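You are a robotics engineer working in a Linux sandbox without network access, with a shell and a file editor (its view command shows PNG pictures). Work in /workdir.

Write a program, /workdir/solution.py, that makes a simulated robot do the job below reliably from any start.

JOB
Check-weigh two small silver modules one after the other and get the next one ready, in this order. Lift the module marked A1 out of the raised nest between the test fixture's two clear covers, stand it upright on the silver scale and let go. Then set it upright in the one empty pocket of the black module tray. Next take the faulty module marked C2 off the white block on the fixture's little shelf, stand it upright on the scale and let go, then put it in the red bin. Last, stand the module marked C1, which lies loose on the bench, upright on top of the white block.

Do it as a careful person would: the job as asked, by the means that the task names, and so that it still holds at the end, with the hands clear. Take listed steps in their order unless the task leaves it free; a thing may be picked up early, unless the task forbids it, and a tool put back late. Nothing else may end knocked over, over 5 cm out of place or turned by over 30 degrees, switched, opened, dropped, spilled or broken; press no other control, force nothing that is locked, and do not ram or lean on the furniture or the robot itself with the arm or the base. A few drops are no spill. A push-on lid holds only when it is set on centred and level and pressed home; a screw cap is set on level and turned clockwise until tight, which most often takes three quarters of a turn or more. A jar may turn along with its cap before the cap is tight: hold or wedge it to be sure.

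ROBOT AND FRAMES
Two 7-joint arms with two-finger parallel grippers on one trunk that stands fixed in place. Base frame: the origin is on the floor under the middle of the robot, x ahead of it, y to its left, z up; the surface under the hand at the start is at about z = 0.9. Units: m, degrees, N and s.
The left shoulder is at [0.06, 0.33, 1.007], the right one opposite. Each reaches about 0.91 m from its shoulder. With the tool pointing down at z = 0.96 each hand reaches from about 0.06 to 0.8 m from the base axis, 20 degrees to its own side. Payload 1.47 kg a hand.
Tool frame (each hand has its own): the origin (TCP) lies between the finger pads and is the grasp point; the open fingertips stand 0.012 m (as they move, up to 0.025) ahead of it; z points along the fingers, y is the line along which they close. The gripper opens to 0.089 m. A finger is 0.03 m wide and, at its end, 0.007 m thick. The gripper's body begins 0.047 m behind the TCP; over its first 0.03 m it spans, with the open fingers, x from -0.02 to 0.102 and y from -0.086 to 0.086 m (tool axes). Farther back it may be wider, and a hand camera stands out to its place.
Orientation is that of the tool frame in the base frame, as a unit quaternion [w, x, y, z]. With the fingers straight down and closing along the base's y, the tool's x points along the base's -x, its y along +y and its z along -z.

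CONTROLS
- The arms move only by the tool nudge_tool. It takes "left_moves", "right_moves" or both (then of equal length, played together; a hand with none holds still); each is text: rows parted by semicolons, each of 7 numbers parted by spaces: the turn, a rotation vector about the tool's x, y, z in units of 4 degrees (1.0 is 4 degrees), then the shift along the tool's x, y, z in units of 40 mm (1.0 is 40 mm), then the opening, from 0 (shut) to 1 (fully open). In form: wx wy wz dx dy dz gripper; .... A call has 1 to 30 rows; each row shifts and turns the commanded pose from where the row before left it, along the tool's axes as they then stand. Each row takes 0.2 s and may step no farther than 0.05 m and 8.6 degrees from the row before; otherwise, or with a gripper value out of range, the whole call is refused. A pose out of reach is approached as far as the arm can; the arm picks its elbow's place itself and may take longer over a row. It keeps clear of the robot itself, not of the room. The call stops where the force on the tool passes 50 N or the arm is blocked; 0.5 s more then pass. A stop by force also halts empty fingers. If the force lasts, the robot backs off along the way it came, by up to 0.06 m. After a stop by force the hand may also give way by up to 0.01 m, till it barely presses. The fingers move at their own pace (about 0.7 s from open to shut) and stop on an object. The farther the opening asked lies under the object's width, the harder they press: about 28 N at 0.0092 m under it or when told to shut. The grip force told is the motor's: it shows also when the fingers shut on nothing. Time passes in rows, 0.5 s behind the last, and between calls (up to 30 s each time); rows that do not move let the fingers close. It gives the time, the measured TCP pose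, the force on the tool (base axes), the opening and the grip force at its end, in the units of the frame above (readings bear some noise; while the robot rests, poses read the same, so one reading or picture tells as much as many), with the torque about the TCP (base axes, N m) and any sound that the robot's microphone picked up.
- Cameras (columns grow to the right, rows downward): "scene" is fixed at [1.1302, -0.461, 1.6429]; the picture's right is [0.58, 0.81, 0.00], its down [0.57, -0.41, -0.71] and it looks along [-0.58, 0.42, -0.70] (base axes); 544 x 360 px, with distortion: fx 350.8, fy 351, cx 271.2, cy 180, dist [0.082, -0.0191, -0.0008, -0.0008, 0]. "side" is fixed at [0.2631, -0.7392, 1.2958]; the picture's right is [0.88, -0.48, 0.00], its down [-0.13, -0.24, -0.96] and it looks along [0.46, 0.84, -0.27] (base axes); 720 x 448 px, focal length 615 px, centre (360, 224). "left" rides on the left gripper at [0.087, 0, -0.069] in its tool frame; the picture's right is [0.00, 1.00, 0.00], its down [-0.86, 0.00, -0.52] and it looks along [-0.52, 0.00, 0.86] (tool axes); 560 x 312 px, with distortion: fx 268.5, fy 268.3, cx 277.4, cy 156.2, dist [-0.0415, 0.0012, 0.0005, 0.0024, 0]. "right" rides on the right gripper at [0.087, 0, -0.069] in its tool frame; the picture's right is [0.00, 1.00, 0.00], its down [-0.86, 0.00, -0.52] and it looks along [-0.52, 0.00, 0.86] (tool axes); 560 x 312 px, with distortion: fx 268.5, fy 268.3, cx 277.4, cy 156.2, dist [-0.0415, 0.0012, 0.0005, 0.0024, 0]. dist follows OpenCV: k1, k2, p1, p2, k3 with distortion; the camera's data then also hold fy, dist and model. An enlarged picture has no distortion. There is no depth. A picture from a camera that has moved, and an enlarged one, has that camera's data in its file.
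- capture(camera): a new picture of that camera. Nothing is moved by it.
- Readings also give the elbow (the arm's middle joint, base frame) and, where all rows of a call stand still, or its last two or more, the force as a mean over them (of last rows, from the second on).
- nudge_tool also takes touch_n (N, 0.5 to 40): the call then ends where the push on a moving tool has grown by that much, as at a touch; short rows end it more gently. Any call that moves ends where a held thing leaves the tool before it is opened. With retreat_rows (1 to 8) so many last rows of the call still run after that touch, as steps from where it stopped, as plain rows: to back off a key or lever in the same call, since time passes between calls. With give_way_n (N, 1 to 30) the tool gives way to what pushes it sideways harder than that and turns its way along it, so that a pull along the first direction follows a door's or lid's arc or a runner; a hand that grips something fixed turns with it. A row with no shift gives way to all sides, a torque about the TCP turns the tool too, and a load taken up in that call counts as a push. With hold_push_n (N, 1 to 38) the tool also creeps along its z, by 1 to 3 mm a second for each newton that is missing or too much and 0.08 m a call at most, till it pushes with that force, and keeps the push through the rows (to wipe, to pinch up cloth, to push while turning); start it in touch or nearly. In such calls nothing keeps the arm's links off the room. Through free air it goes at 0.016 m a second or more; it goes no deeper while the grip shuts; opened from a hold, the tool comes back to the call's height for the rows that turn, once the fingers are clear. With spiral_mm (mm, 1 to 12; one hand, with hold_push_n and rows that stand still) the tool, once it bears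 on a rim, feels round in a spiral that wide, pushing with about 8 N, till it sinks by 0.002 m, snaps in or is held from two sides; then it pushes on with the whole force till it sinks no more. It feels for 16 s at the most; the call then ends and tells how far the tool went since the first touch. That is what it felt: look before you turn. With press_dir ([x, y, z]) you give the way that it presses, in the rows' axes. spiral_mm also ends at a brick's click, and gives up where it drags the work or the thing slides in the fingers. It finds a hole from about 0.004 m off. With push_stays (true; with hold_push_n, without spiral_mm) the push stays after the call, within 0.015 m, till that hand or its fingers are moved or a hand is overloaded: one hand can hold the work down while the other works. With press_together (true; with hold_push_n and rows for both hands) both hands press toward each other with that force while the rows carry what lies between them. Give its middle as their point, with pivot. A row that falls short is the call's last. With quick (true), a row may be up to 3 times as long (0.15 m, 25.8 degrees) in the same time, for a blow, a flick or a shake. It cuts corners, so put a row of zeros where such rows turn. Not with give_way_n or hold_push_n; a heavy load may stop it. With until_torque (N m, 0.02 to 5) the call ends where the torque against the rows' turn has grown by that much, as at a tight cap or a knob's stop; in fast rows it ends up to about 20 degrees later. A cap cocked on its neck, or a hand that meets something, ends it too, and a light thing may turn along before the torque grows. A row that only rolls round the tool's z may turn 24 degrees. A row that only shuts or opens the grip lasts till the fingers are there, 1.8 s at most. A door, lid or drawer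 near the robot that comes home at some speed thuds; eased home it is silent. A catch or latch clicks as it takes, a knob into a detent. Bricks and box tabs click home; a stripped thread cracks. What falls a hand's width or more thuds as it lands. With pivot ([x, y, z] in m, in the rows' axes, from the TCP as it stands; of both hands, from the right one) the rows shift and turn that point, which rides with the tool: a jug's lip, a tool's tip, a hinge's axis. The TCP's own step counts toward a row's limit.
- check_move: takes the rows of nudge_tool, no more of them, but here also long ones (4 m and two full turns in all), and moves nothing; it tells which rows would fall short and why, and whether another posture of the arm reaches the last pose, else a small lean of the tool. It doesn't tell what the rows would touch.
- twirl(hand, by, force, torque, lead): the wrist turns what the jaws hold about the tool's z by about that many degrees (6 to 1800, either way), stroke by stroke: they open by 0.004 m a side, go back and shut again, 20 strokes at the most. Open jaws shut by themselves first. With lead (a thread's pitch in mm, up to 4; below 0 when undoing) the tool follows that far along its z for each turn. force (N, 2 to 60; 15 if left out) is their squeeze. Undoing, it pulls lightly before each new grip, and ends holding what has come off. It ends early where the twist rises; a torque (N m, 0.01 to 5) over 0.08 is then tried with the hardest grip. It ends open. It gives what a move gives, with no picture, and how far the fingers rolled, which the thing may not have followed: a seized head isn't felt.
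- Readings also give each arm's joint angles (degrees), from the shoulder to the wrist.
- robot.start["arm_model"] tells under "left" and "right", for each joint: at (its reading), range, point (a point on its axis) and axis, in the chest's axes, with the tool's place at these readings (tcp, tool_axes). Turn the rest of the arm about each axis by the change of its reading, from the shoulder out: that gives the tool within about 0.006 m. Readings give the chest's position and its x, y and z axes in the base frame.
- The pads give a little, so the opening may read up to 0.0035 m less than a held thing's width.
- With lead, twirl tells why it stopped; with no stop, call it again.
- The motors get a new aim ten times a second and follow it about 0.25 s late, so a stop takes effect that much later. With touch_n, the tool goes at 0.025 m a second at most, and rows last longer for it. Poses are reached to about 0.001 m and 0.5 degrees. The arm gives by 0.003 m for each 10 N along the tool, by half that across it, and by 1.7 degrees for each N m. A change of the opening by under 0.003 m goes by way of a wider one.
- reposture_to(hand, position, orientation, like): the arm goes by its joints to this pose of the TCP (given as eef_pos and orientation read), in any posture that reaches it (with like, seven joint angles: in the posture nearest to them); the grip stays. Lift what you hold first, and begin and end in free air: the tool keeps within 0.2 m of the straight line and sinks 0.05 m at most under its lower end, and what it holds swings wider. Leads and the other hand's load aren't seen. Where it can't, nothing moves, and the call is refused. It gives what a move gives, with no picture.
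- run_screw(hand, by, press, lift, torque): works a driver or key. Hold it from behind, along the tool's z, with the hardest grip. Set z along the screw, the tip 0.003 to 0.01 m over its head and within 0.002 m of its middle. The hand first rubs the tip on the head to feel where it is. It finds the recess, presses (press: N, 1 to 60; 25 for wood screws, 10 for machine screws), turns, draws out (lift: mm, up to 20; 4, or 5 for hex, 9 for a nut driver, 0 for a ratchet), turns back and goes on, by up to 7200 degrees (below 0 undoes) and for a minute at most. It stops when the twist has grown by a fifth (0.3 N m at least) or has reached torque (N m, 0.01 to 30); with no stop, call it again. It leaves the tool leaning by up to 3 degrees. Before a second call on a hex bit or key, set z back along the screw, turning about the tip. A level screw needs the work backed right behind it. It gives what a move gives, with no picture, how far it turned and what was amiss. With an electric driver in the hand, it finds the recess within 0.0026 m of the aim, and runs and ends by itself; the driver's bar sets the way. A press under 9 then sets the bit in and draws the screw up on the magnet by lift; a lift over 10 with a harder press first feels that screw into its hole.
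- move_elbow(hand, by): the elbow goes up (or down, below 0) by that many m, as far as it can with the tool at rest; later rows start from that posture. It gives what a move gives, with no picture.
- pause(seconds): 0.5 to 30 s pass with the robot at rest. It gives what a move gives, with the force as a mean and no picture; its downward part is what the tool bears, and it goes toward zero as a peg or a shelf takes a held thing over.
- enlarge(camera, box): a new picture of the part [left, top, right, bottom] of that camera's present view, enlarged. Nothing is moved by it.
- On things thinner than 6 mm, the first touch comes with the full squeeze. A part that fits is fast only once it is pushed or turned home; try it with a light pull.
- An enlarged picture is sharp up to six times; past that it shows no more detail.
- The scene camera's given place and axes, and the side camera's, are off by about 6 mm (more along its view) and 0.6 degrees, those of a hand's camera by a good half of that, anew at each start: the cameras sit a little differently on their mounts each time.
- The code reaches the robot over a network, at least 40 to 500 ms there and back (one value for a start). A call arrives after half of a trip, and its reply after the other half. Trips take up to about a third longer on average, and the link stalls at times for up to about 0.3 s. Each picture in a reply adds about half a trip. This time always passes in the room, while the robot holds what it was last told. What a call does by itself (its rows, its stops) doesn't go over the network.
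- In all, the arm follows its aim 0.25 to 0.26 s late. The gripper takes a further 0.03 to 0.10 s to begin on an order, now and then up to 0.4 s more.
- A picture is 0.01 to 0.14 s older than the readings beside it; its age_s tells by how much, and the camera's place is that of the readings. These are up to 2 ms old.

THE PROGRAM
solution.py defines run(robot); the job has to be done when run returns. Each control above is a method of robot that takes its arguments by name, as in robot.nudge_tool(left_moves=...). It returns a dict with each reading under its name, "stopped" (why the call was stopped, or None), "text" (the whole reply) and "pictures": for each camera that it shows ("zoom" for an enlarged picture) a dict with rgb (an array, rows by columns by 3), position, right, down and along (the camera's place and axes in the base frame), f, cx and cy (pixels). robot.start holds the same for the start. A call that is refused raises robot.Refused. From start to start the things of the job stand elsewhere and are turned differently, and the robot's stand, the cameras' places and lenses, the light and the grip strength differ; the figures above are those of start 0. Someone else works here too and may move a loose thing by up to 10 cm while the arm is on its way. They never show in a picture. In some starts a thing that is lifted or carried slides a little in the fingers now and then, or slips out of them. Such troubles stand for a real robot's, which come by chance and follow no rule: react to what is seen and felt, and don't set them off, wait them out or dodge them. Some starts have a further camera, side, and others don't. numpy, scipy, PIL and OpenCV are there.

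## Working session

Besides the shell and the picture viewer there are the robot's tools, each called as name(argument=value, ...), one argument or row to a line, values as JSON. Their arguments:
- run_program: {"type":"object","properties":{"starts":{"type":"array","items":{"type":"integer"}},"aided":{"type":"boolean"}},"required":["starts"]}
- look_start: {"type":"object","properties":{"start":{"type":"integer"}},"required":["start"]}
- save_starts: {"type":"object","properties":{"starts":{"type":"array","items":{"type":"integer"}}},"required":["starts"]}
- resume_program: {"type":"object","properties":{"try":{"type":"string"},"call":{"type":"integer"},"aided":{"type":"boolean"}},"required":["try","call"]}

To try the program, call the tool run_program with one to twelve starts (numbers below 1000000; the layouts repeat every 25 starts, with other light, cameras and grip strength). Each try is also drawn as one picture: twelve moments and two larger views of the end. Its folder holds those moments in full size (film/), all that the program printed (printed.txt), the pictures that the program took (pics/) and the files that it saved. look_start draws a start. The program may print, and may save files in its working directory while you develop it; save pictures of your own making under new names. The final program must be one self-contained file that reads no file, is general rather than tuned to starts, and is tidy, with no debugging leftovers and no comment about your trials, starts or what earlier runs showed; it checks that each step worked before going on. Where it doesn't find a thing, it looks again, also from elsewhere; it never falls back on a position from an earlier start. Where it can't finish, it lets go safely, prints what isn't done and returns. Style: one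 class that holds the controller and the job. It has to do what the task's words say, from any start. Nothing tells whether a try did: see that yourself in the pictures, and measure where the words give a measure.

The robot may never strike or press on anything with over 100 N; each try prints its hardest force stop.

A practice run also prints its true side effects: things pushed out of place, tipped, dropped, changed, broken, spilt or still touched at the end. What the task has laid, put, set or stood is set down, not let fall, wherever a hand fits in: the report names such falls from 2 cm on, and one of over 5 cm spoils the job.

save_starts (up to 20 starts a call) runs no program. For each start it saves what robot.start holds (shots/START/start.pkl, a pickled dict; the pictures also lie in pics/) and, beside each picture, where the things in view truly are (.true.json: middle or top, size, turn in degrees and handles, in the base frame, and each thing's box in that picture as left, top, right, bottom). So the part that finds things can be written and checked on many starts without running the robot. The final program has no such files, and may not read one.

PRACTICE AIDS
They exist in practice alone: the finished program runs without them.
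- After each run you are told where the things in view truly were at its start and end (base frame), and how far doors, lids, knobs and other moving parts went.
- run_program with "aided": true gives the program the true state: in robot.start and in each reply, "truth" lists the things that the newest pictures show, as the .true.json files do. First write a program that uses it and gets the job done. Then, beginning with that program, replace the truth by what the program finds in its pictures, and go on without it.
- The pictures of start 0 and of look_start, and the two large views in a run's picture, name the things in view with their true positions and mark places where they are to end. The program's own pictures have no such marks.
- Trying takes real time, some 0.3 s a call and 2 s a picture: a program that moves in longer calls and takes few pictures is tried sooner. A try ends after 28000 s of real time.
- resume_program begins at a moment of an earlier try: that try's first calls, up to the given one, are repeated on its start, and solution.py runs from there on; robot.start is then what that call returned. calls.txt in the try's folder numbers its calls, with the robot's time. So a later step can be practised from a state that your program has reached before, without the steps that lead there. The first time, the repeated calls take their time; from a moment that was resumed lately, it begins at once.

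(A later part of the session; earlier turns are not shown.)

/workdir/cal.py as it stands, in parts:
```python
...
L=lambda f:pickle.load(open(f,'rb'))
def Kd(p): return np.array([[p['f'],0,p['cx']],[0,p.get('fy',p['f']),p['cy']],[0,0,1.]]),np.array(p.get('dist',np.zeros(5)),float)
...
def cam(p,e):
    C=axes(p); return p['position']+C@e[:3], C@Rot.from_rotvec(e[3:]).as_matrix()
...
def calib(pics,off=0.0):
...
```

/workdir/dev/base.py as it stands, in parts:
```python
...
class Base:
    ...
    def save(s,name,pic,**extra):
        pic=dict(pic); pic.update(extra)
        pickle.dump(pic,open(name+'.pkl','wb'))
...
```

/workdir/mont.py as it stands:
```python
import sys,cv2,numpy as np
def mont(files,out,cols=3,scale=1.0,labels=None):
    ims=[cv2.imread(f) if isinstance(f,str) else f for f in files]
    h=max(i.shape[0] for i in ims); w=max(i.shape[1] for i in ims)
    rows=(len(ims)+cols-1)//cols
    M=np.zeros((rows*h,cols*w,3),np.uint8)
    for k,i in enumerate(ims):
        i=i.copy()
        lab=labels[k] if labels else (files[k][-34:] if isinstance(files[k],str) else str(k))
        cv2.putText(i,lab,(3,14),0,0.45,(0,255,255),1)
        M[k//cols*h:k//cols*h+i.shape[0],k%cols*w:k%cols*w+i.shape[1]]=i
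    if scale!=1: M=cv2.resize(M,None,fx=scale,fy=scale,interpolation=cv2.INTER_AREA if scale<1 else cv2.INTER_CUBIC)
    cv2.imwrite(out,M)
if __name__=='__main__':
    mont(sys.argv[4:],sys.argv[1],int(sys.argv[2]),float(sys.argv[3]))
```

View /workdir/v/a.png

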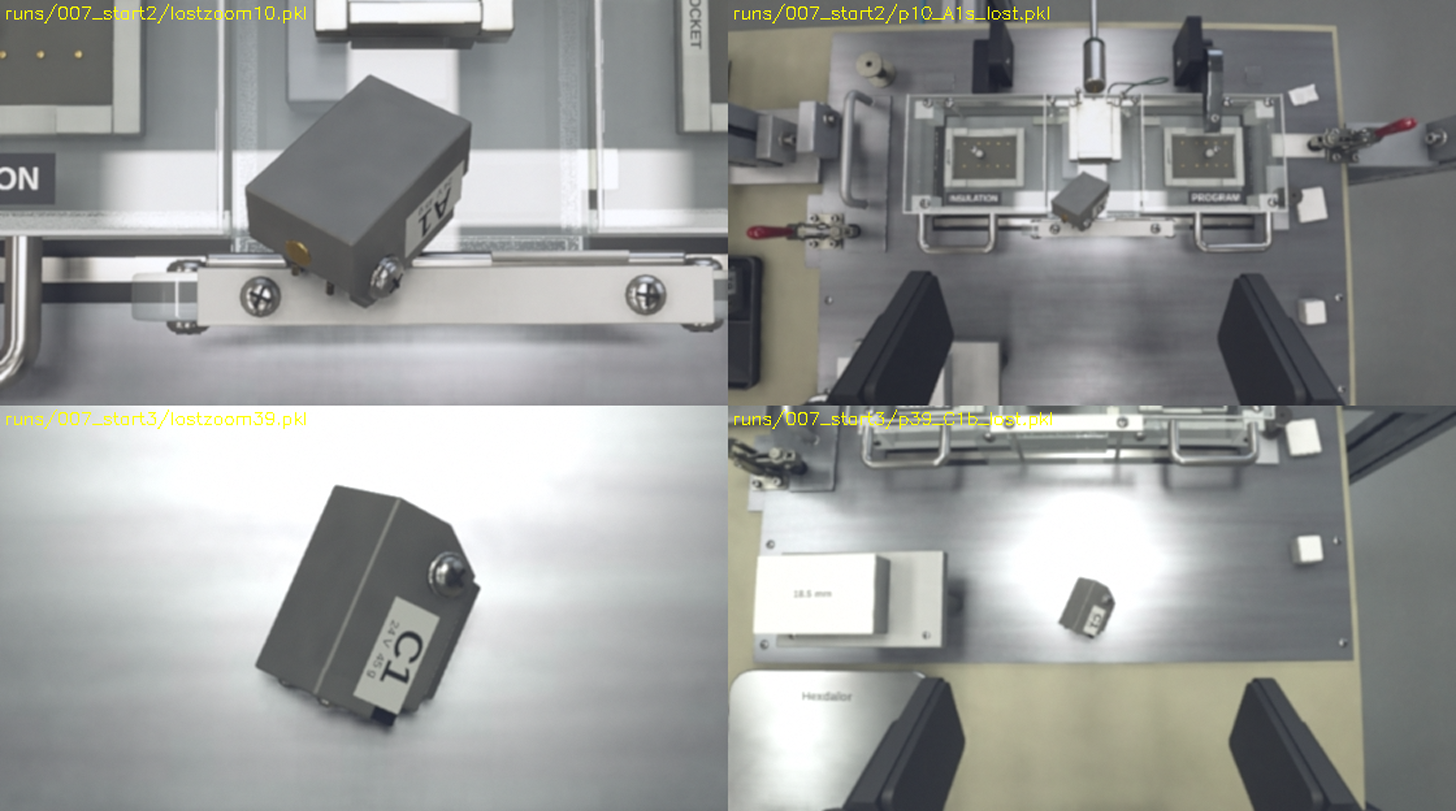

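```bash
cd /workdir; python3 - <<'E'
from cal import *
for st in (17,0):
  fs=sorted(glob.glob(f'runs/007_start{st}/p*.pkl'))
  for f in fs[2:24]:
    p=L(f);P,R=p['pose']
    print(f[-20:],P,'cam drift',np.round((p['position']-P-R@[0.0867,-0.0005,-0.069])*1000,1),np.round(Rot.from_matrix(R@np.diag([1,-1,-1])).as_euler('ZYX',degrees=True),1))
E
```

```text
/p03_surveyright.pkl [ 0.5662 -0.1569  1.234 ] cam drift [ 0.2 -0.8  0.1] [  0.1 -39.9   0.3]
7/p04_surveyleft.pkl [0.5681 0.1976 1.2352] cam drift [-1.  -1.   2.5] [  0.1 -39.5   0.1]
t17/p05_A1s_look.pkl [ 0.7673 -0.031   1.1059] cam drift [-0.2 -1.   0.3] [  0. -47.   0.]
rt17/p06_A1s_pre.pkl [ 0.8324 -0.0313  1.0238] cam drift [ 0.5 -0.5 -0.2] [  0.1 -47.1  -0.2]
art17/p07_A1s_at.pkl [ 0.8377 -0.0262  0.9835] cam drift [ 0.4 -1.   0.3] [  0.1 -47.1  -0.2]
t17/p08_A1s_lift.pkl [ 0.835  -0.0263  1.0112] cam drift [ 0.3 -0.7 -0.3] [ -0.2 -46.7   0.7]
17/p09_A1s_carry.pkl [0.5083 0.1479 1.0549] cam drift [ 0.4 -0.9 -0.5] [ -0.1 -47.1   0.2]
rt17/p10_A1s_low.pkl [0.4983 0.15   0.9632] cam drift [ 0.4 -0.6  0. ] [ -0.1 -47.1   0.2]
17/p11_A1s_after.pkl [0.5034 0.1499 1.0029] cam drift [ 0.5 -0.5 -0.3] [  0. -47.   0.]
t17/p12_A1t_look.pkl [0.4686 0.1513 1.1   ] cam drift [-1.2 -0.7  0.9] [  0.3 -31.   -0.3]
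rt17/p13_A1t_pre.pkl [0.4956 0.1535 0.9914] cam drift [-1.  -1.2  0.6] [  1.  -12.3   0.2]
art17/p14_A1t_at.pkl [0.4949 0.1506 0.9555] cam drift [-0.8 -0.9  0.7] [  0.6 -11.7  -0.1]
t17/p15_A1t_lift.pkl [0.4955 0.1517 0.9851] cam drift [-0.8 -1.   0.6] [  1.  -11.7  -0.1]
17/p16_A1t_carry.pkl [0.6331 0.3144 1.061 ] cam drift [-0.9 -0.8  0.9] [  0.2 -12.2  -0. ]
rt17/p17_A1t_low.pkl [0.6332 0.3211 0.948 ] cam drift [-0.7 -0.7  0.9] [ -0.1 -12.2  -0.1]
17/p18_A1t_after.pkl [0.6326 0.3166 0.9889] cam drift [-0.4 -1.   0.6] [ -0.1 -12.   -0.1]
t17/p19_C2s_look.pkl [0.6103 0.1246 1.1482] cam drift [-0.3 -2.   2.5] [  0.  -30.7  -0.1]
rt17/p20_C2s_pre.pkl [0.6347 0.119  1.05  ] cam drift [ 0.2 -0.8  0.5] [ -0.1 -25.2   0. ]
art17/p21_C2s_at.pkl [0.6261 0.119  1.0072] cam drift [ 0.7 -0.8 -0. ] [ -0.2 -25.3   0.1]
t17/p22_C2s_lift.pkl [0.6315 0.1184 1.0359] cam drift [ 0.4 -0.7  0.2] [ -0.1 -25.2   0. ]
17/p23_C2s_carry.pkl [0.4925 0.1491 1.0617] cam drift [ 0.8 -0.8 -0.1] [  0.  -25.   -0.1]
rt17/p24_C2s_low.pkl [0.4993 0.1514 0.9563] cam drift [ 0.2 -1.1  0.3] [ -0.1 -25.    0.2]
/p03_surveyright.pkl [ 0.5662 -0.1602  1.235 ] cam drift [ 0.4 -0.  -0.2] [  0.  -40.1   0.2]
0/p04_surveyleft.pkl [0.5679 0.1995 1.2352] cam drift [-0.5 -1.   0.7] [  0.2 -39.9   0. ]
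rt0/p05_A1s_look.pkl [ 0.8221 -0.2242  1.1128] cam drift [-0.2 -0.2  1.2] [  0.1 -43.8   0.1]
art0/p06_A1s_pre.pkl [ 0.8864 -0.2313  1.0232] cam drift [ 0.3  0.2 -0.3] [  0.1 -44.    0.1]
tart0/p07_A1s_at.pkl [ 0.8864 -0.2268  0.9807] cam drift [ 0.4 -0.1 -0.1] [ -0.4 -44.    0. ]
rt0/p08_A1s_lift.pkl [ 0.8872 -0.2283  1.012 ] cam drift [ 0.5 -0.2 -0.1] [  0.5 -44.   -0.1]
t0/p09_A1s_carry.pkl [ 0.5654 -0.0489  1.0602] cam drift [0.2 0.2 0.1] [ -0.1 -43.8   0.1]
art0/p10_A1s_low.pkl [ 0.5668 -0.0504  0.9607] cam drift [ 0.3 -0.5  0.3] [  0.2 -44.2  -0.6]
t0/p11_A1s_after.pkl [ 0.5665 -0.049   1.005 ] cam drift [ 0.6 -0.4 -0. ] [  0.  -43.9   0. ]
rt0/p12_A1t_look.pkl [ 0.5379 -0.0514  1.0997] cam drift [-0.  -1.2  0.3] [  0.2 -31.   -0.2]
art0/p13_A1t_pre.pkl [ 0.5644 -0.0481  0.9957] cam drift [-0.3 -2.   1.2] [ -0.3 -12.1   0.3]
tart0/p14_A1t_at.pkl [ 0.5652 -0.0504  0.9546] cam drift [-0.1 -1.2  1.1] [  0.4 -11.8  -0.2]
rt0/p15_A1t_lift.pkl [ 0.5619 -0.0508  0.9844] cam drift [ 0.2 -1.2  0.7] [ -0.2 -12.1   0.1]
t0/p16_A1t_carry.pkl [0.6937 0.1203 1.0581] cam drift [ 0.  -1.8  0.9] [  0.3 -12.1  -0.3]
art0/p17_A1t_low.pkl [0.6945 0.1185 0.9485] cam drift [ 0.  -1.6  1. ] [  0.1 -11.9  -0.1]
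t0/p18_A1t_after.pkl [0.696  0.1174 0.9904] cam drift [ 0.1 -1.3  1.1] [ -0.4 -11.6   0.2]
rt0/p19_C2s_look.pkl [ 0.6594 -0.0791  1.1532] cam drift [ 0.3 -0.3 -0.4] [  0.  -30.9   0. ]
art0/p20_C2s_pre.pkl [ 0.6858 -0.0786  1.0435] cam drift [0.3 0.2 0.1] [ -0.1 -12.3   0.2]
tart0/p21_C2s_at.pkl [ 0.6859 -0.0793  1.0054] cam drift [ 0.2 -0.4  0.3] [  0.  -11.9  -0.2]
rt0/p22_C2s_lift.pkl [ 0.6847 -0.0794  1.0338] cam drift [ 0.4 -0.1  0. ] [ -0.1 -11.7   0.1]
t0/p23_C2s_carry.pkl [ 0.5639 -0.0504  1.0614] cam drift [ 0.8 -0.3  0. ] [  0.4 -11.8   0.2]
art0/p24_C2s_low.pkl [ 0.5642 -0.0512  0.9574] cam drift [ 0.9 -0.3 -0.1] [  0.  -12.1  -0.2]
```

```bash
cd /workdir; cat > ortho.py <<'E'
from cal import *
def project(p,X,e):
    o,C=cam(p,e);K,d=Kd(p);x=(X.reshape(-1,3)-o)@C
    a=x[:,:2]/x[:,2:];r2=(a**2).sum(1,keepdims=True)
    xy=a*(1+d[0]*r2+d[1]*r2**2)+np.c_[2*d[2]*a[:,0]*a[:,1]+d[3]*(r2[:,0]+2*a[:,0]**2),d[2]*(r2[:,0]+2*a[:,1]**2)+2*d[3]*a[:,0]*a[:,1]]
    return (xy*[K[0,0],K[1,1]]+K[:2,2]).reshape(X.shape[:-1]+(2,))
def ortho(p,e,c,z,hx,hy,res,grid=0.01):
    xs=np.arange(hx,-hx,-res);ys=np.arange(hy,-hy,-res)
    X=np.stack(np.broadcast_arrays(c[0]+xs[:,None],c[1]+ys[None,:],z),-1)
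    uv=project(p,X,e).astype(np.float32)
    im=cv2.remap(cv2.cvtColor(p['rgb'],cv2.COLOR_RGB2BGR),uv[...,0],uv[...,1],cv2.INTER_CUBIC)
    for g in np.arange(-50,51)*grid:
        k=round(g/grid)
        if abs(g)<hx:
            v=int((hx-g)/res);cv2.line(im,(0,v),(12 if k%2==0 else 6,v),(0,0,255))
            if k%2==0:cv2.putText(im,'%d'%round(g*1000),(13,v+4),0,.38,(0,0,255))
        if abs(g)<hy:
            u=int((hy-g)/res);cv2.line(im,(u,0),(u,12 if k%2==0 else 6),(0,0,255))
            if k%2==0:cv2.putText(im,'%d'%round(g*1000),(u-10,24),0,.38,(0,0,255))
    return im
E
python3 - <<'E'
from ortho import *
from mont import mont
e=np.load('d21/e.npy')
a=ortho(L('d21/a1_full0.pkl'),e,(0.848,-0.229),0.946,0.15,0.3,0.0005,0.02)
p=L('d21/f_089.pkl');im=cv2.cvtColor(p['rgb'],cv2.COLOR_RGB2BGR)
f=cv2.resize(np.hstack([im[180:,40:190],im[180:,350:500]]),None,fx=4,fy=4,interpolation=cv2.INTER_CUBIC)
f=(255*(f/255.)**0.6).astype(np.uint8)
cv2.imwrite('v/a.png',np.vstack([a[:,:1200],f]))
E
```

```text
(no output)
```

View /workdir/v/a.png

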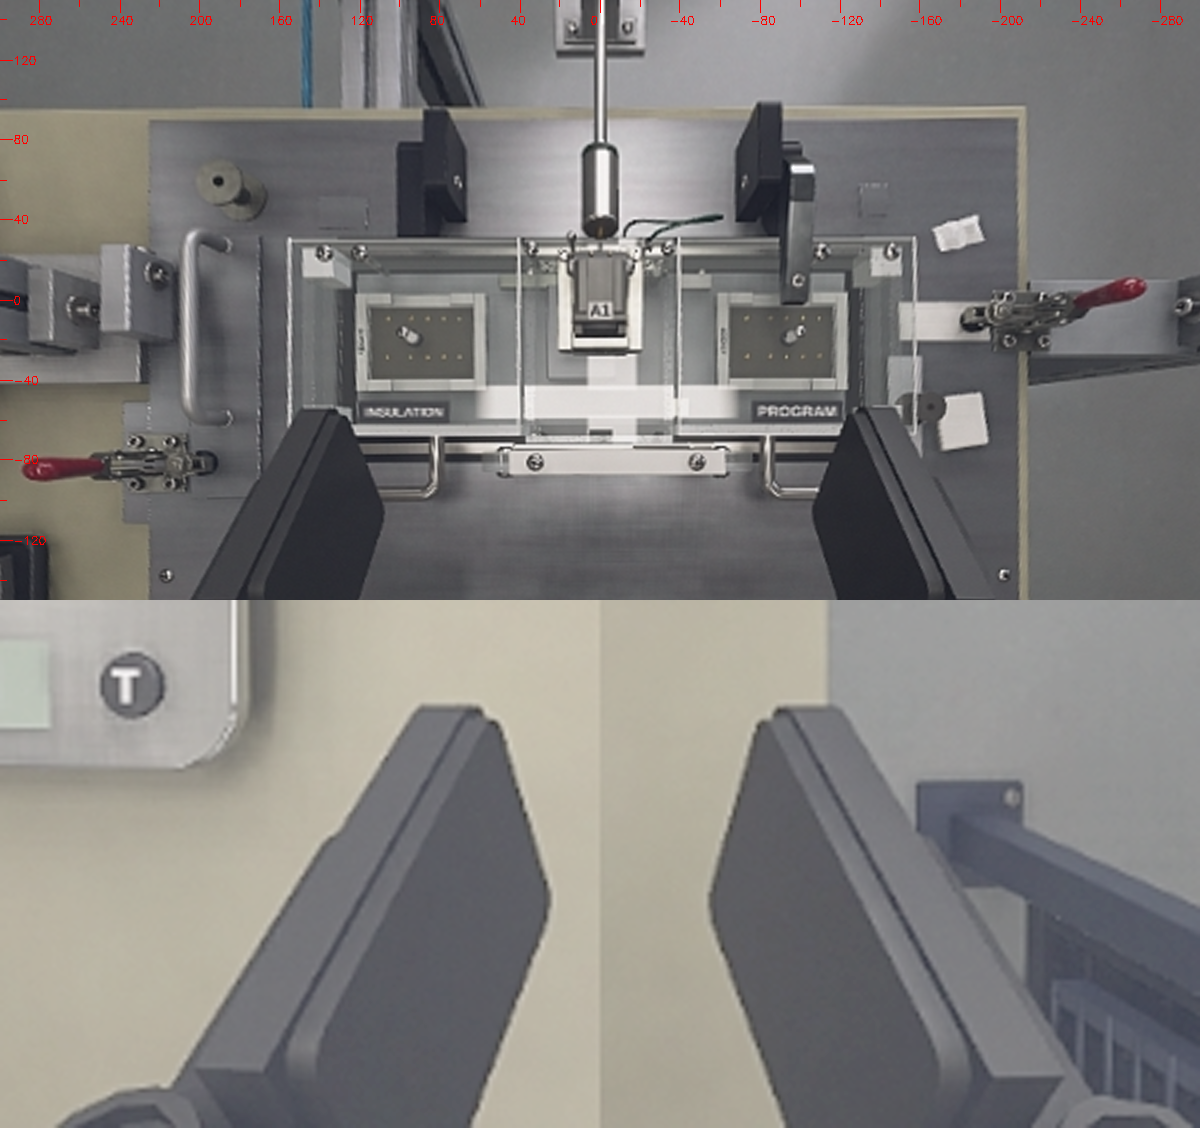

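```bash
cd /workdir; cat > calall.py <<'E'
from cal import *
import sys,os
for d in sys.argv[1:]:
    pics=[L(f) for f in sorted(glob.glob(d+'/p*.pkl')) if not any(k in f for k in('_at','_lift','_low'))]
    for h in ('right','left'):
        ps=[p for p in pics if p['hand']==h]
        if len(ps)>6: print(d,h,end=' '); np.save(d+'/e_%s.npy'%h,calib(ps))
E
python3 calall.py runs/007_start{0,3,4,5,17}
python3 - <<'E'
from ortho import *
e=np.load('d21/e.npy')
a=ortho(L('d21/scale_full.pkl'),e,(0.492,-0.05),0.918,0.14,0.13,0.0005,0.01)
b=ortho(L('d21/c2_full.pkl'),e,(0.649,-0.079),0.955,0.14,0.13,0.0005,0.01)
c=ortho(L('d21/tray_full.pkl'),np.zeros(6),(0.662,0.2),0.912,0.14,0.13,0.0005,0.01)
d='runs/007_start4/';s=ortho(L(d+'p03_surveyright.pkl'),np.load(d+'e_right.npy'),(0.848-0.12,-0.279),0.903,0.25,0.78,0.001,0.02)
cv2.imwrite('v/a.png',np.vstack([np.hstack([a,b,c])[:,:1560],s[:,:1560]]))
E
```

```text
runs/007_start0 right 354 median mm 0.3749324474629272 e [-38.5346   2.2675   0.6463] [-0.2758 -0.2522 -0.2827] sd [14.5715  0.2311  0.2588  0.0326  0.0247  0.0234]
runs/007_start3 right 485 median mm 0.3475536242090821 e [-2.6123 -0.1266  3.8209] [ 0.0377  0.0179 -0.0398] sd [0.147  0.1301 0.2015 0.0226 0.0213 0.0202]
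runs/007_start3 left 163 median mm 0.2524874078611609 e [11.4062  0.1034 -6.5862] [ 0.018   0.3791 -0.1204] sd [9.1915 0.8486 0.733  0.066  0.0224 0.0561]
runs/007_start4 right 450 median mm 0.3963118984408273 e [-19.2556   0.2027  -0.4313] [-0.0584 -0.4403  0.0398] sd [6.7096 0.2778 0.2882 0.0324 0.0231 0.0304]
runs/007_start4 left 120 median mm 0.2662072626193559 e [22.2402  4.0266 -1.3117] [ 0.1406  0.3241 -0.2482] sd [43.7361  1.2058  0.957   0.0868  0.038   0.1591]
runs/007_start5 right 415 median mm 0.3308949811548468 e [-17.0391  -1.2397   4.0513] [-0.1477 -0.028   0.0043] sd [13.069   0.1848  0.2177  0.0225  0.0201  0.0196]
runs/007_start5 left 120 median mm 0.16710176277695132 e [31.5664 -0.2786 -1.4884] [-0.1199  0.387  -0.0435] sd [36.7398  0.601   0.8319  0.0691  0.0245  0.0372]
runs/007_start17 right 535 median mm 0.3913661272487798 e [ 0.3886 -0.7912  0.1838] [ 0.2041  0.4638 -0.1508] sd [0.1711 0.1538 0.2015 0.02   0.0257 0.0186]
runs/007_start17 left 152 median mm 0.18952459846687417 e [19.5879 -2.9328 -0.4985] [-0.3555 -0.2239 -0.1087] sd [13.7069  0.8007  0.8228  0.0704  0.0193  0.0392]
```

View /workdir/v/a.png

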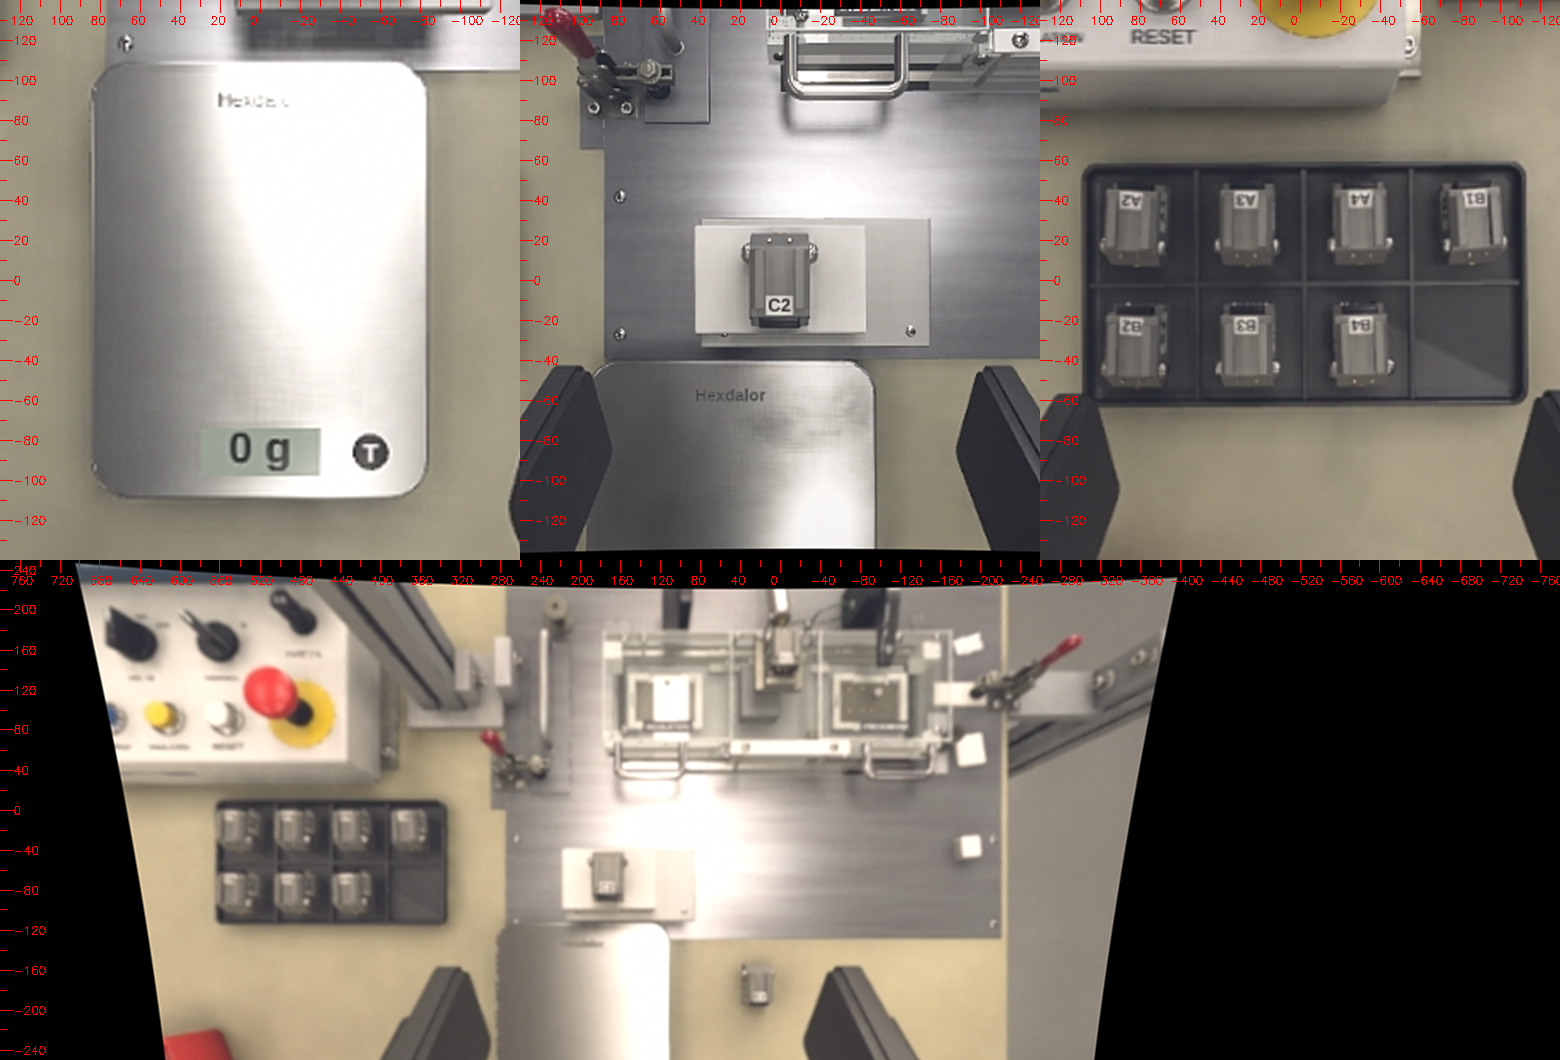

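```bash
cd /workdir; ls; ls d21 runs; cat dev/base.py; cat dev/e3.py
```

```text
cal.py
calall.py
d21
dev
fitmod.py
mont.py
ortho.py
pics
pm.py
runs
shots
solution.py
start0
summ.py
v
d21:
a1_full0.pkl
a1_full1.pkl
a1_full2.pkl
a1_full3.pkl
a1_z1.pkl
a1_z2.pkl
a1_z3.pkl
bin_full.pkl
c1_0.pkl
c1_1.pkl
c1_10.pkl
c1_2.pkl
c1_3.pkl
c1_4.pkl
c1_5.pkl
c1_7.pkl
c1_8.pkl
c1_9.pkl
c1_full0.pkl
c1_full1.pkl
c1_full10.pkl
c1_full2.pkl
c1_full3.pkl
c1_full4.pkl
c1_full5.pkl
c1_full7.pkl
c1_full8.pkl
c1_full9.pkl
c2_full.pkl
c2_z.pkl
e.npy
f_000.pkl
f_030.pkl
f_050.pkl
f_070.pkl
f_089.pkl
f_open.pkl
scale_full.pkl
tray_full.pkl
tray_z.pkl

runs:
003_start0
004_start21
005_start21
006_start1
007_start0
007_start17
007_start2
007_start3
007_start4
007_start5
import numpy as np, cv2, pickle, time
from scipy.spatial.transform import Rotation as Rot
np.set_printoptions(precision=4,suppress=True,linewidth=200)
def quat_R(q): return Rot.from_quat([q[1],q[2],q[3],q[0]]).as_matrix()
def Rz(a): return Rot.from_euler('z',a,degrees=True).as_matrix()
def tool_R(yaw,tilt):
    return Rz(yaw)@Rot.from_euler('y',-tilt,degrees=True).as_matrix()@np.diag([1.,-1,-1])
SH={'left':np.array([.06,.33,1.007]),'right':np.array([.06,-.33,1.007])}
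def stretch(h,p,R):
    w=np.array(p)-0.1497*R[:,2]-0.097*R[:,2]-SH[h]
    a=w@R[:,2]; r=np.linalg.norm(w-a*R[:,2])
    return np.hypot(a,r-0.076)
UP=np.array([0,0,1.])
class Base:
    def __init__(s,robot):
        s.r=robot; s.last=robot.start; s.grip={'left':1.,'right':1.}; s.n=0; s.verbose=True
    def pose(s,h): return np.array(s.last[h+'_eef_pos']),quat_R(s.last[h+'_orientation'])
    def rows(s,p,R,p1,R1,g,step=0.04,ang=8.,side=0):
        F=np.diag([1.,-1,-1])
        e0,e1=[Rot.from_matrix(M@F).as_euler('ZYX',degrees=True) for M in (R,R1)]
        if abs(e0[0])>170: e0[0]=np.sign(e1[0])*abs(e0[0]) if np.sign(e1[0])==np.sign(e0[0]) else e0[0]+360*np.sign(e1[0])
        n=max(1,int(np.ceil(max(np.linalg.norm(p1-p)/step,np.linalg.norm(e1-e0)/ang))))
        out=[];d=(p1-p)/n
        for i in range(n):
            Rn=Rot.from_euler('ZYX',e0+(e1-e0)*(i+1)/n,degrees=True).as_matrix()@F
            out.append(list(Rot.from_matrix(R.T@Rn).as_rotvec(degrees=True)/4)+list(R.T@d/0.04)+[g]);R=Rn
        return out
    def txt(s,rows): return '; '.join(' '.join('%.5f'%v for v in r) for r in rows)
    def move(s,h,p1,R1=None,g=None,step=0.04,ang=8.,still=1,**kw):
        p,R=s.pose(h)
        if R1 is None:R1=R
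        if g is not None:s.grip[h]=min(1,g/0.089)
        rows=s.rows(p,R,np.array(p1,float),R1,s.grip[h],step,ang)+[[0]*6+[s.grip[h]]]*still
        for i in range(0,len(rows),30):
            s.last=s.r.nudge_tool(**{h+'_moves':s.txt(rows[i:i+30])},**kw)
            if s.last['stopped']:break
        p,R=s.pose(h)
        if s.verbose or (s.last['stopped'] and 'as much as was asked' not in s.last['stopped']) or (not s.last['stopped'] and np.linalg.norm(p-p1)>0.008): print('move',h,np.round(p1,4),'err',np.round((p-p1)*1000,1),round(np.degrees(Rot.from_matrix(R.T@R1).magnitude()),1),'stop',s.last['stopped'],'F',s.last[h+'_contact_force'],'op',s.last[h+'_opening'],s.last[h+'_grip_force'],'j',np.round(s.last[h+'_joint angles']).astype(int),'t',s.last['clock'],[ (k,v) for k,v in s.last.items() if 'sound' in k])
        return s.last
    def hand(s,h,g):
        s.grip[h]=min(1,g/0.089)
        s.last=s.r.nudge_tool(**{h+'_moves':s.txt([[0]*6+[s.grip[h]]]*2)})
        if s.verbose: print('hand',h,g,'op',s.last[h+'_opening'],s.last[h+'_grip_force'],'F',s.last[h+'_contact_force'],'T',s.last[h+'_wrist_torque'],s.pose(h)[0])
    def park(s,h):
        sg=1 if h=='left' else -1
        return s.move(h,[0.36,sg*0.42,1.22],tool_R(0,25))
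    def unwind(s,h):
        sg=1 if h=='left' else -1
        j7=s.last[h+'_joint angles'][6]
        mid=90*np.sign(j7)*sg
        s.move(h,[0.36,sg*0.36,1.22],tool_R(mid,0),still=0)
        s.park(h)
    def save(s,name,pic,**extra):
        pic=dict(pic); pic.update(extra)
        pickle.dump(pic,open(name+'.pkl','wb'))
    def cam(s,h):
        p,R=s.pose(h)
        return dict(position=p+R@[0.087,0,-0.069],right=R@[0,1,0],down=R@[-0.857,0,-0.515],along=R@[-0.515,0,0.857],f=268.5,cx=277.4,cy=156.2,rgb=np.zeros((312,560)))
    def zoom(s,cam,P,rad,name=None):
        pic=s.cam(cam) if cam in SH else s.r.start['pictures'][cam]
        d=np.array(P)-pic['position']; z=d@pic['along']
        u=pic['cx']+pic['f']*(d@pic['right'])/z; v=pic['cy']+pic['f']*(d@pic['down'])/z
        r=pic['f']*rad/z
        H,W=pic['rgb'].shape[:2]
        box=[int(max(0,u-r*W/H)),int(max(0,v-r)),int(min(W,u+r*W/H)),int(min(H,v+r))]
        o=s.r.enlarge(camera=cam,box=box)
        z=o['pictures']['zoom']
        if name and cam in SH: s.save(name,z,pose=s.pose(cam),opening=s.last[cam+'_opening'],truth=o.get('truth'),hand=cam)
        return o
    def shot(s,h,name):
        o=s.r.capture(camera=h)
        s.save(name,o['pictures'][h],pose=s.pose(h),opening=s.last[h+'_opening'],truth=o.get('truth'),hand=h)
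        return o
    def look(s,h,P,yaw,tilt,dist,**kw):
        R=tool_R(yaw,tilt)
        return s.move(h,np.array(P)-dist*(R@[-0.515,0,0.857])-R@[0.087,0,-0.069],R,**kw)
def corner_x(tilt,zc,rear):
    c,s=np.cos(np.radians(tilt)),np.sin(np.radians(tilt))
    sx=-0.0117 if rear else 0.0117
    for x in (np.arange(-0.012,0.02,0.0005) if rear else np.arange(0,-0.04,-0.0005)):
        a=(sx-x)*c+(0.0155-zc)*s; b=-(sx-x)*s+(0.0155-zc)*c
        if np.hypot(max(-a,a-0.03,0),max(-b,0))>0.006: return x
class Aided(Base):
    def snap(s,h,tag):
        s.n+=1
        s.T=s.shot(h,'p%02d_%s'%(s.n,tag))['truth']
        now={(t['name'],i):np.array(t.get('centre',t.get('top'))) for i,t in enumerate(s.T[:7])}
        for k in now:
            if k in getattr(s,'was',{}) and k[1]!=s.held and np.linalg.norm(now[k]-s.was[k])>0.004: print('   MOVED',k,s.was[k],'->',now[k],s.T[k[1]].get('yaw'),s.T[k[1]].get('tilt'),'at',tag,s.pose(h)[0])
        s.was=now
    held=None
    def mods(s): return [t for t in s.T if t['name']=='small silver module']
    def get(s,n,k): return [t for t in s.T if t['name']==n and k in t][0]
    def tilt_for(s,h,pts,lo=12):
        for t in range(lo,60,1):
            if all(stretch(h,p,tool_R(y,t))<0.632 for p,y in pts): return t
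        return 60
    def inhand(s,h,i,tag):
        s.snap(h,tag); m=s.mods()[i]; p,R=s.pose(h)
        print('   IN',tag,np.round(R.T@(np.array(m['centre'])-p)*1000,1),m['centre'],m['yaw'],m['tilt'],'op',s.last[h+'_opening'],s.last[h+'_grip_force'],'t',s.last['clock'],np.round(s.last[h+'_joint angles']).astype(int))
        return m
    def transfer(s,h,i,dst,tag,zc,lo=12,zs=1.06):
      for attempt in range(3):
        m=s.mods()[i]; c=np.array(m['centre'])
        if m['tilt']>10: return False
        head=lambda m:(m['yaw']-90+90)%180-90
        yaw=head(m); rear=abs((m['yaw']-90-yaw+180)%360-180)>90
        D,dyaw=dst()
        tilt=s.tilt_for(h,[(c+[0,0,.04],yaw),(D+[0,0,.07],dyaw)],lo)
        print('TRANSFER',tag,h,c,m['yaw'],m['tilt'],'->',D,'tilt',tilt,rear)
        xc=corner_x(tilt,zc,rear)
        def tcp(c,yaw): return c+Rz(yaw)@[xc,0,zc-0.014]-tool_R(yaw,tilt)@[-0.015,0,0.025]
        if attempt==0:
            s.look(h,c,0,max(31,tilt),0.27,g=0.05); s.snap(h,tag+'_look')
            m=s.mods()[i]; c=np.array(m['centre']); yaw=head(m)
        R=tool_R(yaw,tilt); p=tcp(c,yaw)
        s.move(h,p+[0,0,0.04],R,g=0.046); s.snap(h,tag+'_pre')
        if np.linalg.norm(s.mods()[i]['centre']-c)>0.002: continue
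        s.move(h,p,R,step=0.005,touch_n=5); s.snap(h,tag+'_at')
        if np.linalg.norm(s.mods()[i]['centre']-c)>0.002:
            s.move(h,p+[0,0,0.08],R); continue
        s.held=[0,3,5][i]
        s.hand(h,0)
        if s.last[h+'_opening']<0.015:
            s.held=None; s.move(h,p+[0,0,0.08],R,g=0.046); s.snap(h,tag+'_miss'); continue
        s.move(h,p+[0,0,0.03],R,step=0.008)
        s.inhand(h,i,tag+'_lift')
        s.move(h,[p[0]-0.02,p[1],zs],R)
        q=tcp(D+[0,0,0.014],dyaw)
        if not s.last['stopped']: s.move(h,[q[0],q[1],zs],tool_R(dyaw,tilt))
        m=s.inhand(h,i,tag+'_carry')
        if s.last[h+'_opening']<0.015 or s.last['stopped']:
            print('   LOST',m,s.last['text'][:200]); s.r.capture(camera='side'); s.look(h,m['centre'],0,35,0.27,g=0.089); s.snap(h,tag+'_lost'); s.zoom(h,s.mods()[i]['centre'],0.04,'lostzoom%d'%s.n); s.held=None; continue
        for k in range(3):
            D,dyaw=dst(); q=tcp(D+[0,0,0.014],dyaw)
            s.move(h,q+[0,0,0.008],tool_R(dyaw,tilt),step=0.02)
            s.inhand(h,i,tag+'_low')
            if np.linalg.norm(dst()[0]-D)<0.002: break
            s.move(h,[q[0],q[1],zs])
        s.move(h,q-[0,0,0.008],tool_R(dyaw,tilt),step=0.001,touch_n=3)
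        s.hand(h,0.036)
        s.move(h,q+[0,0,0.05],tool_R(dyaw,tilt),step=0.02)
        m=s.inhand(h,i,tag+'_after'); s.held=None
        s.move(h,[q[0]-0.03,q[1],1.1])
        return True
def run(robot):
    b=Aided(robot); b.verbose=False
    b.unwind('right'); b.unwind('left')
    for h,sg in (('right',-1),('left',1)):
        b.snap(h,'home'+h)
    for h,y in (('right',-0.16),('left',0.2)):
        b.look(h,[0.66,y,0.9],0,40,0.45); b.snap(h,'survey'+h)
        if h=='right': b.park(h)
    b.park('left')
    pan=lambda:(np.array(b.get('bench scale pan','top')['top'])-[0.01,0,0],0)
    pocket=lambda:(np.array(b.get('corner tray pocket','top')['top']),0)
    bin_=lambda:(np.array(b.get('red reject bin','top')['top']),0)
    block=lambda:(np.array(b.get('white setting block','centre')['centre'])+[0,0,0.009],0)
    for h,i,d,tag,zc,lo in (('right',0,pan,'A1s',.0078,35),('left',0,pocket,'A1t',.0085,12),('right',1,pan,'C2s',.004,12),('left',1,bin_,'C2b',.004,12),('right',2,block,'C1b',.004,12)):
        if not b.transfer(h,i,d,tag,zc,lo): print('GIVEUP'); return
        b.park(h); print('PARK',h,b.last[h+'_joint angles'])
```

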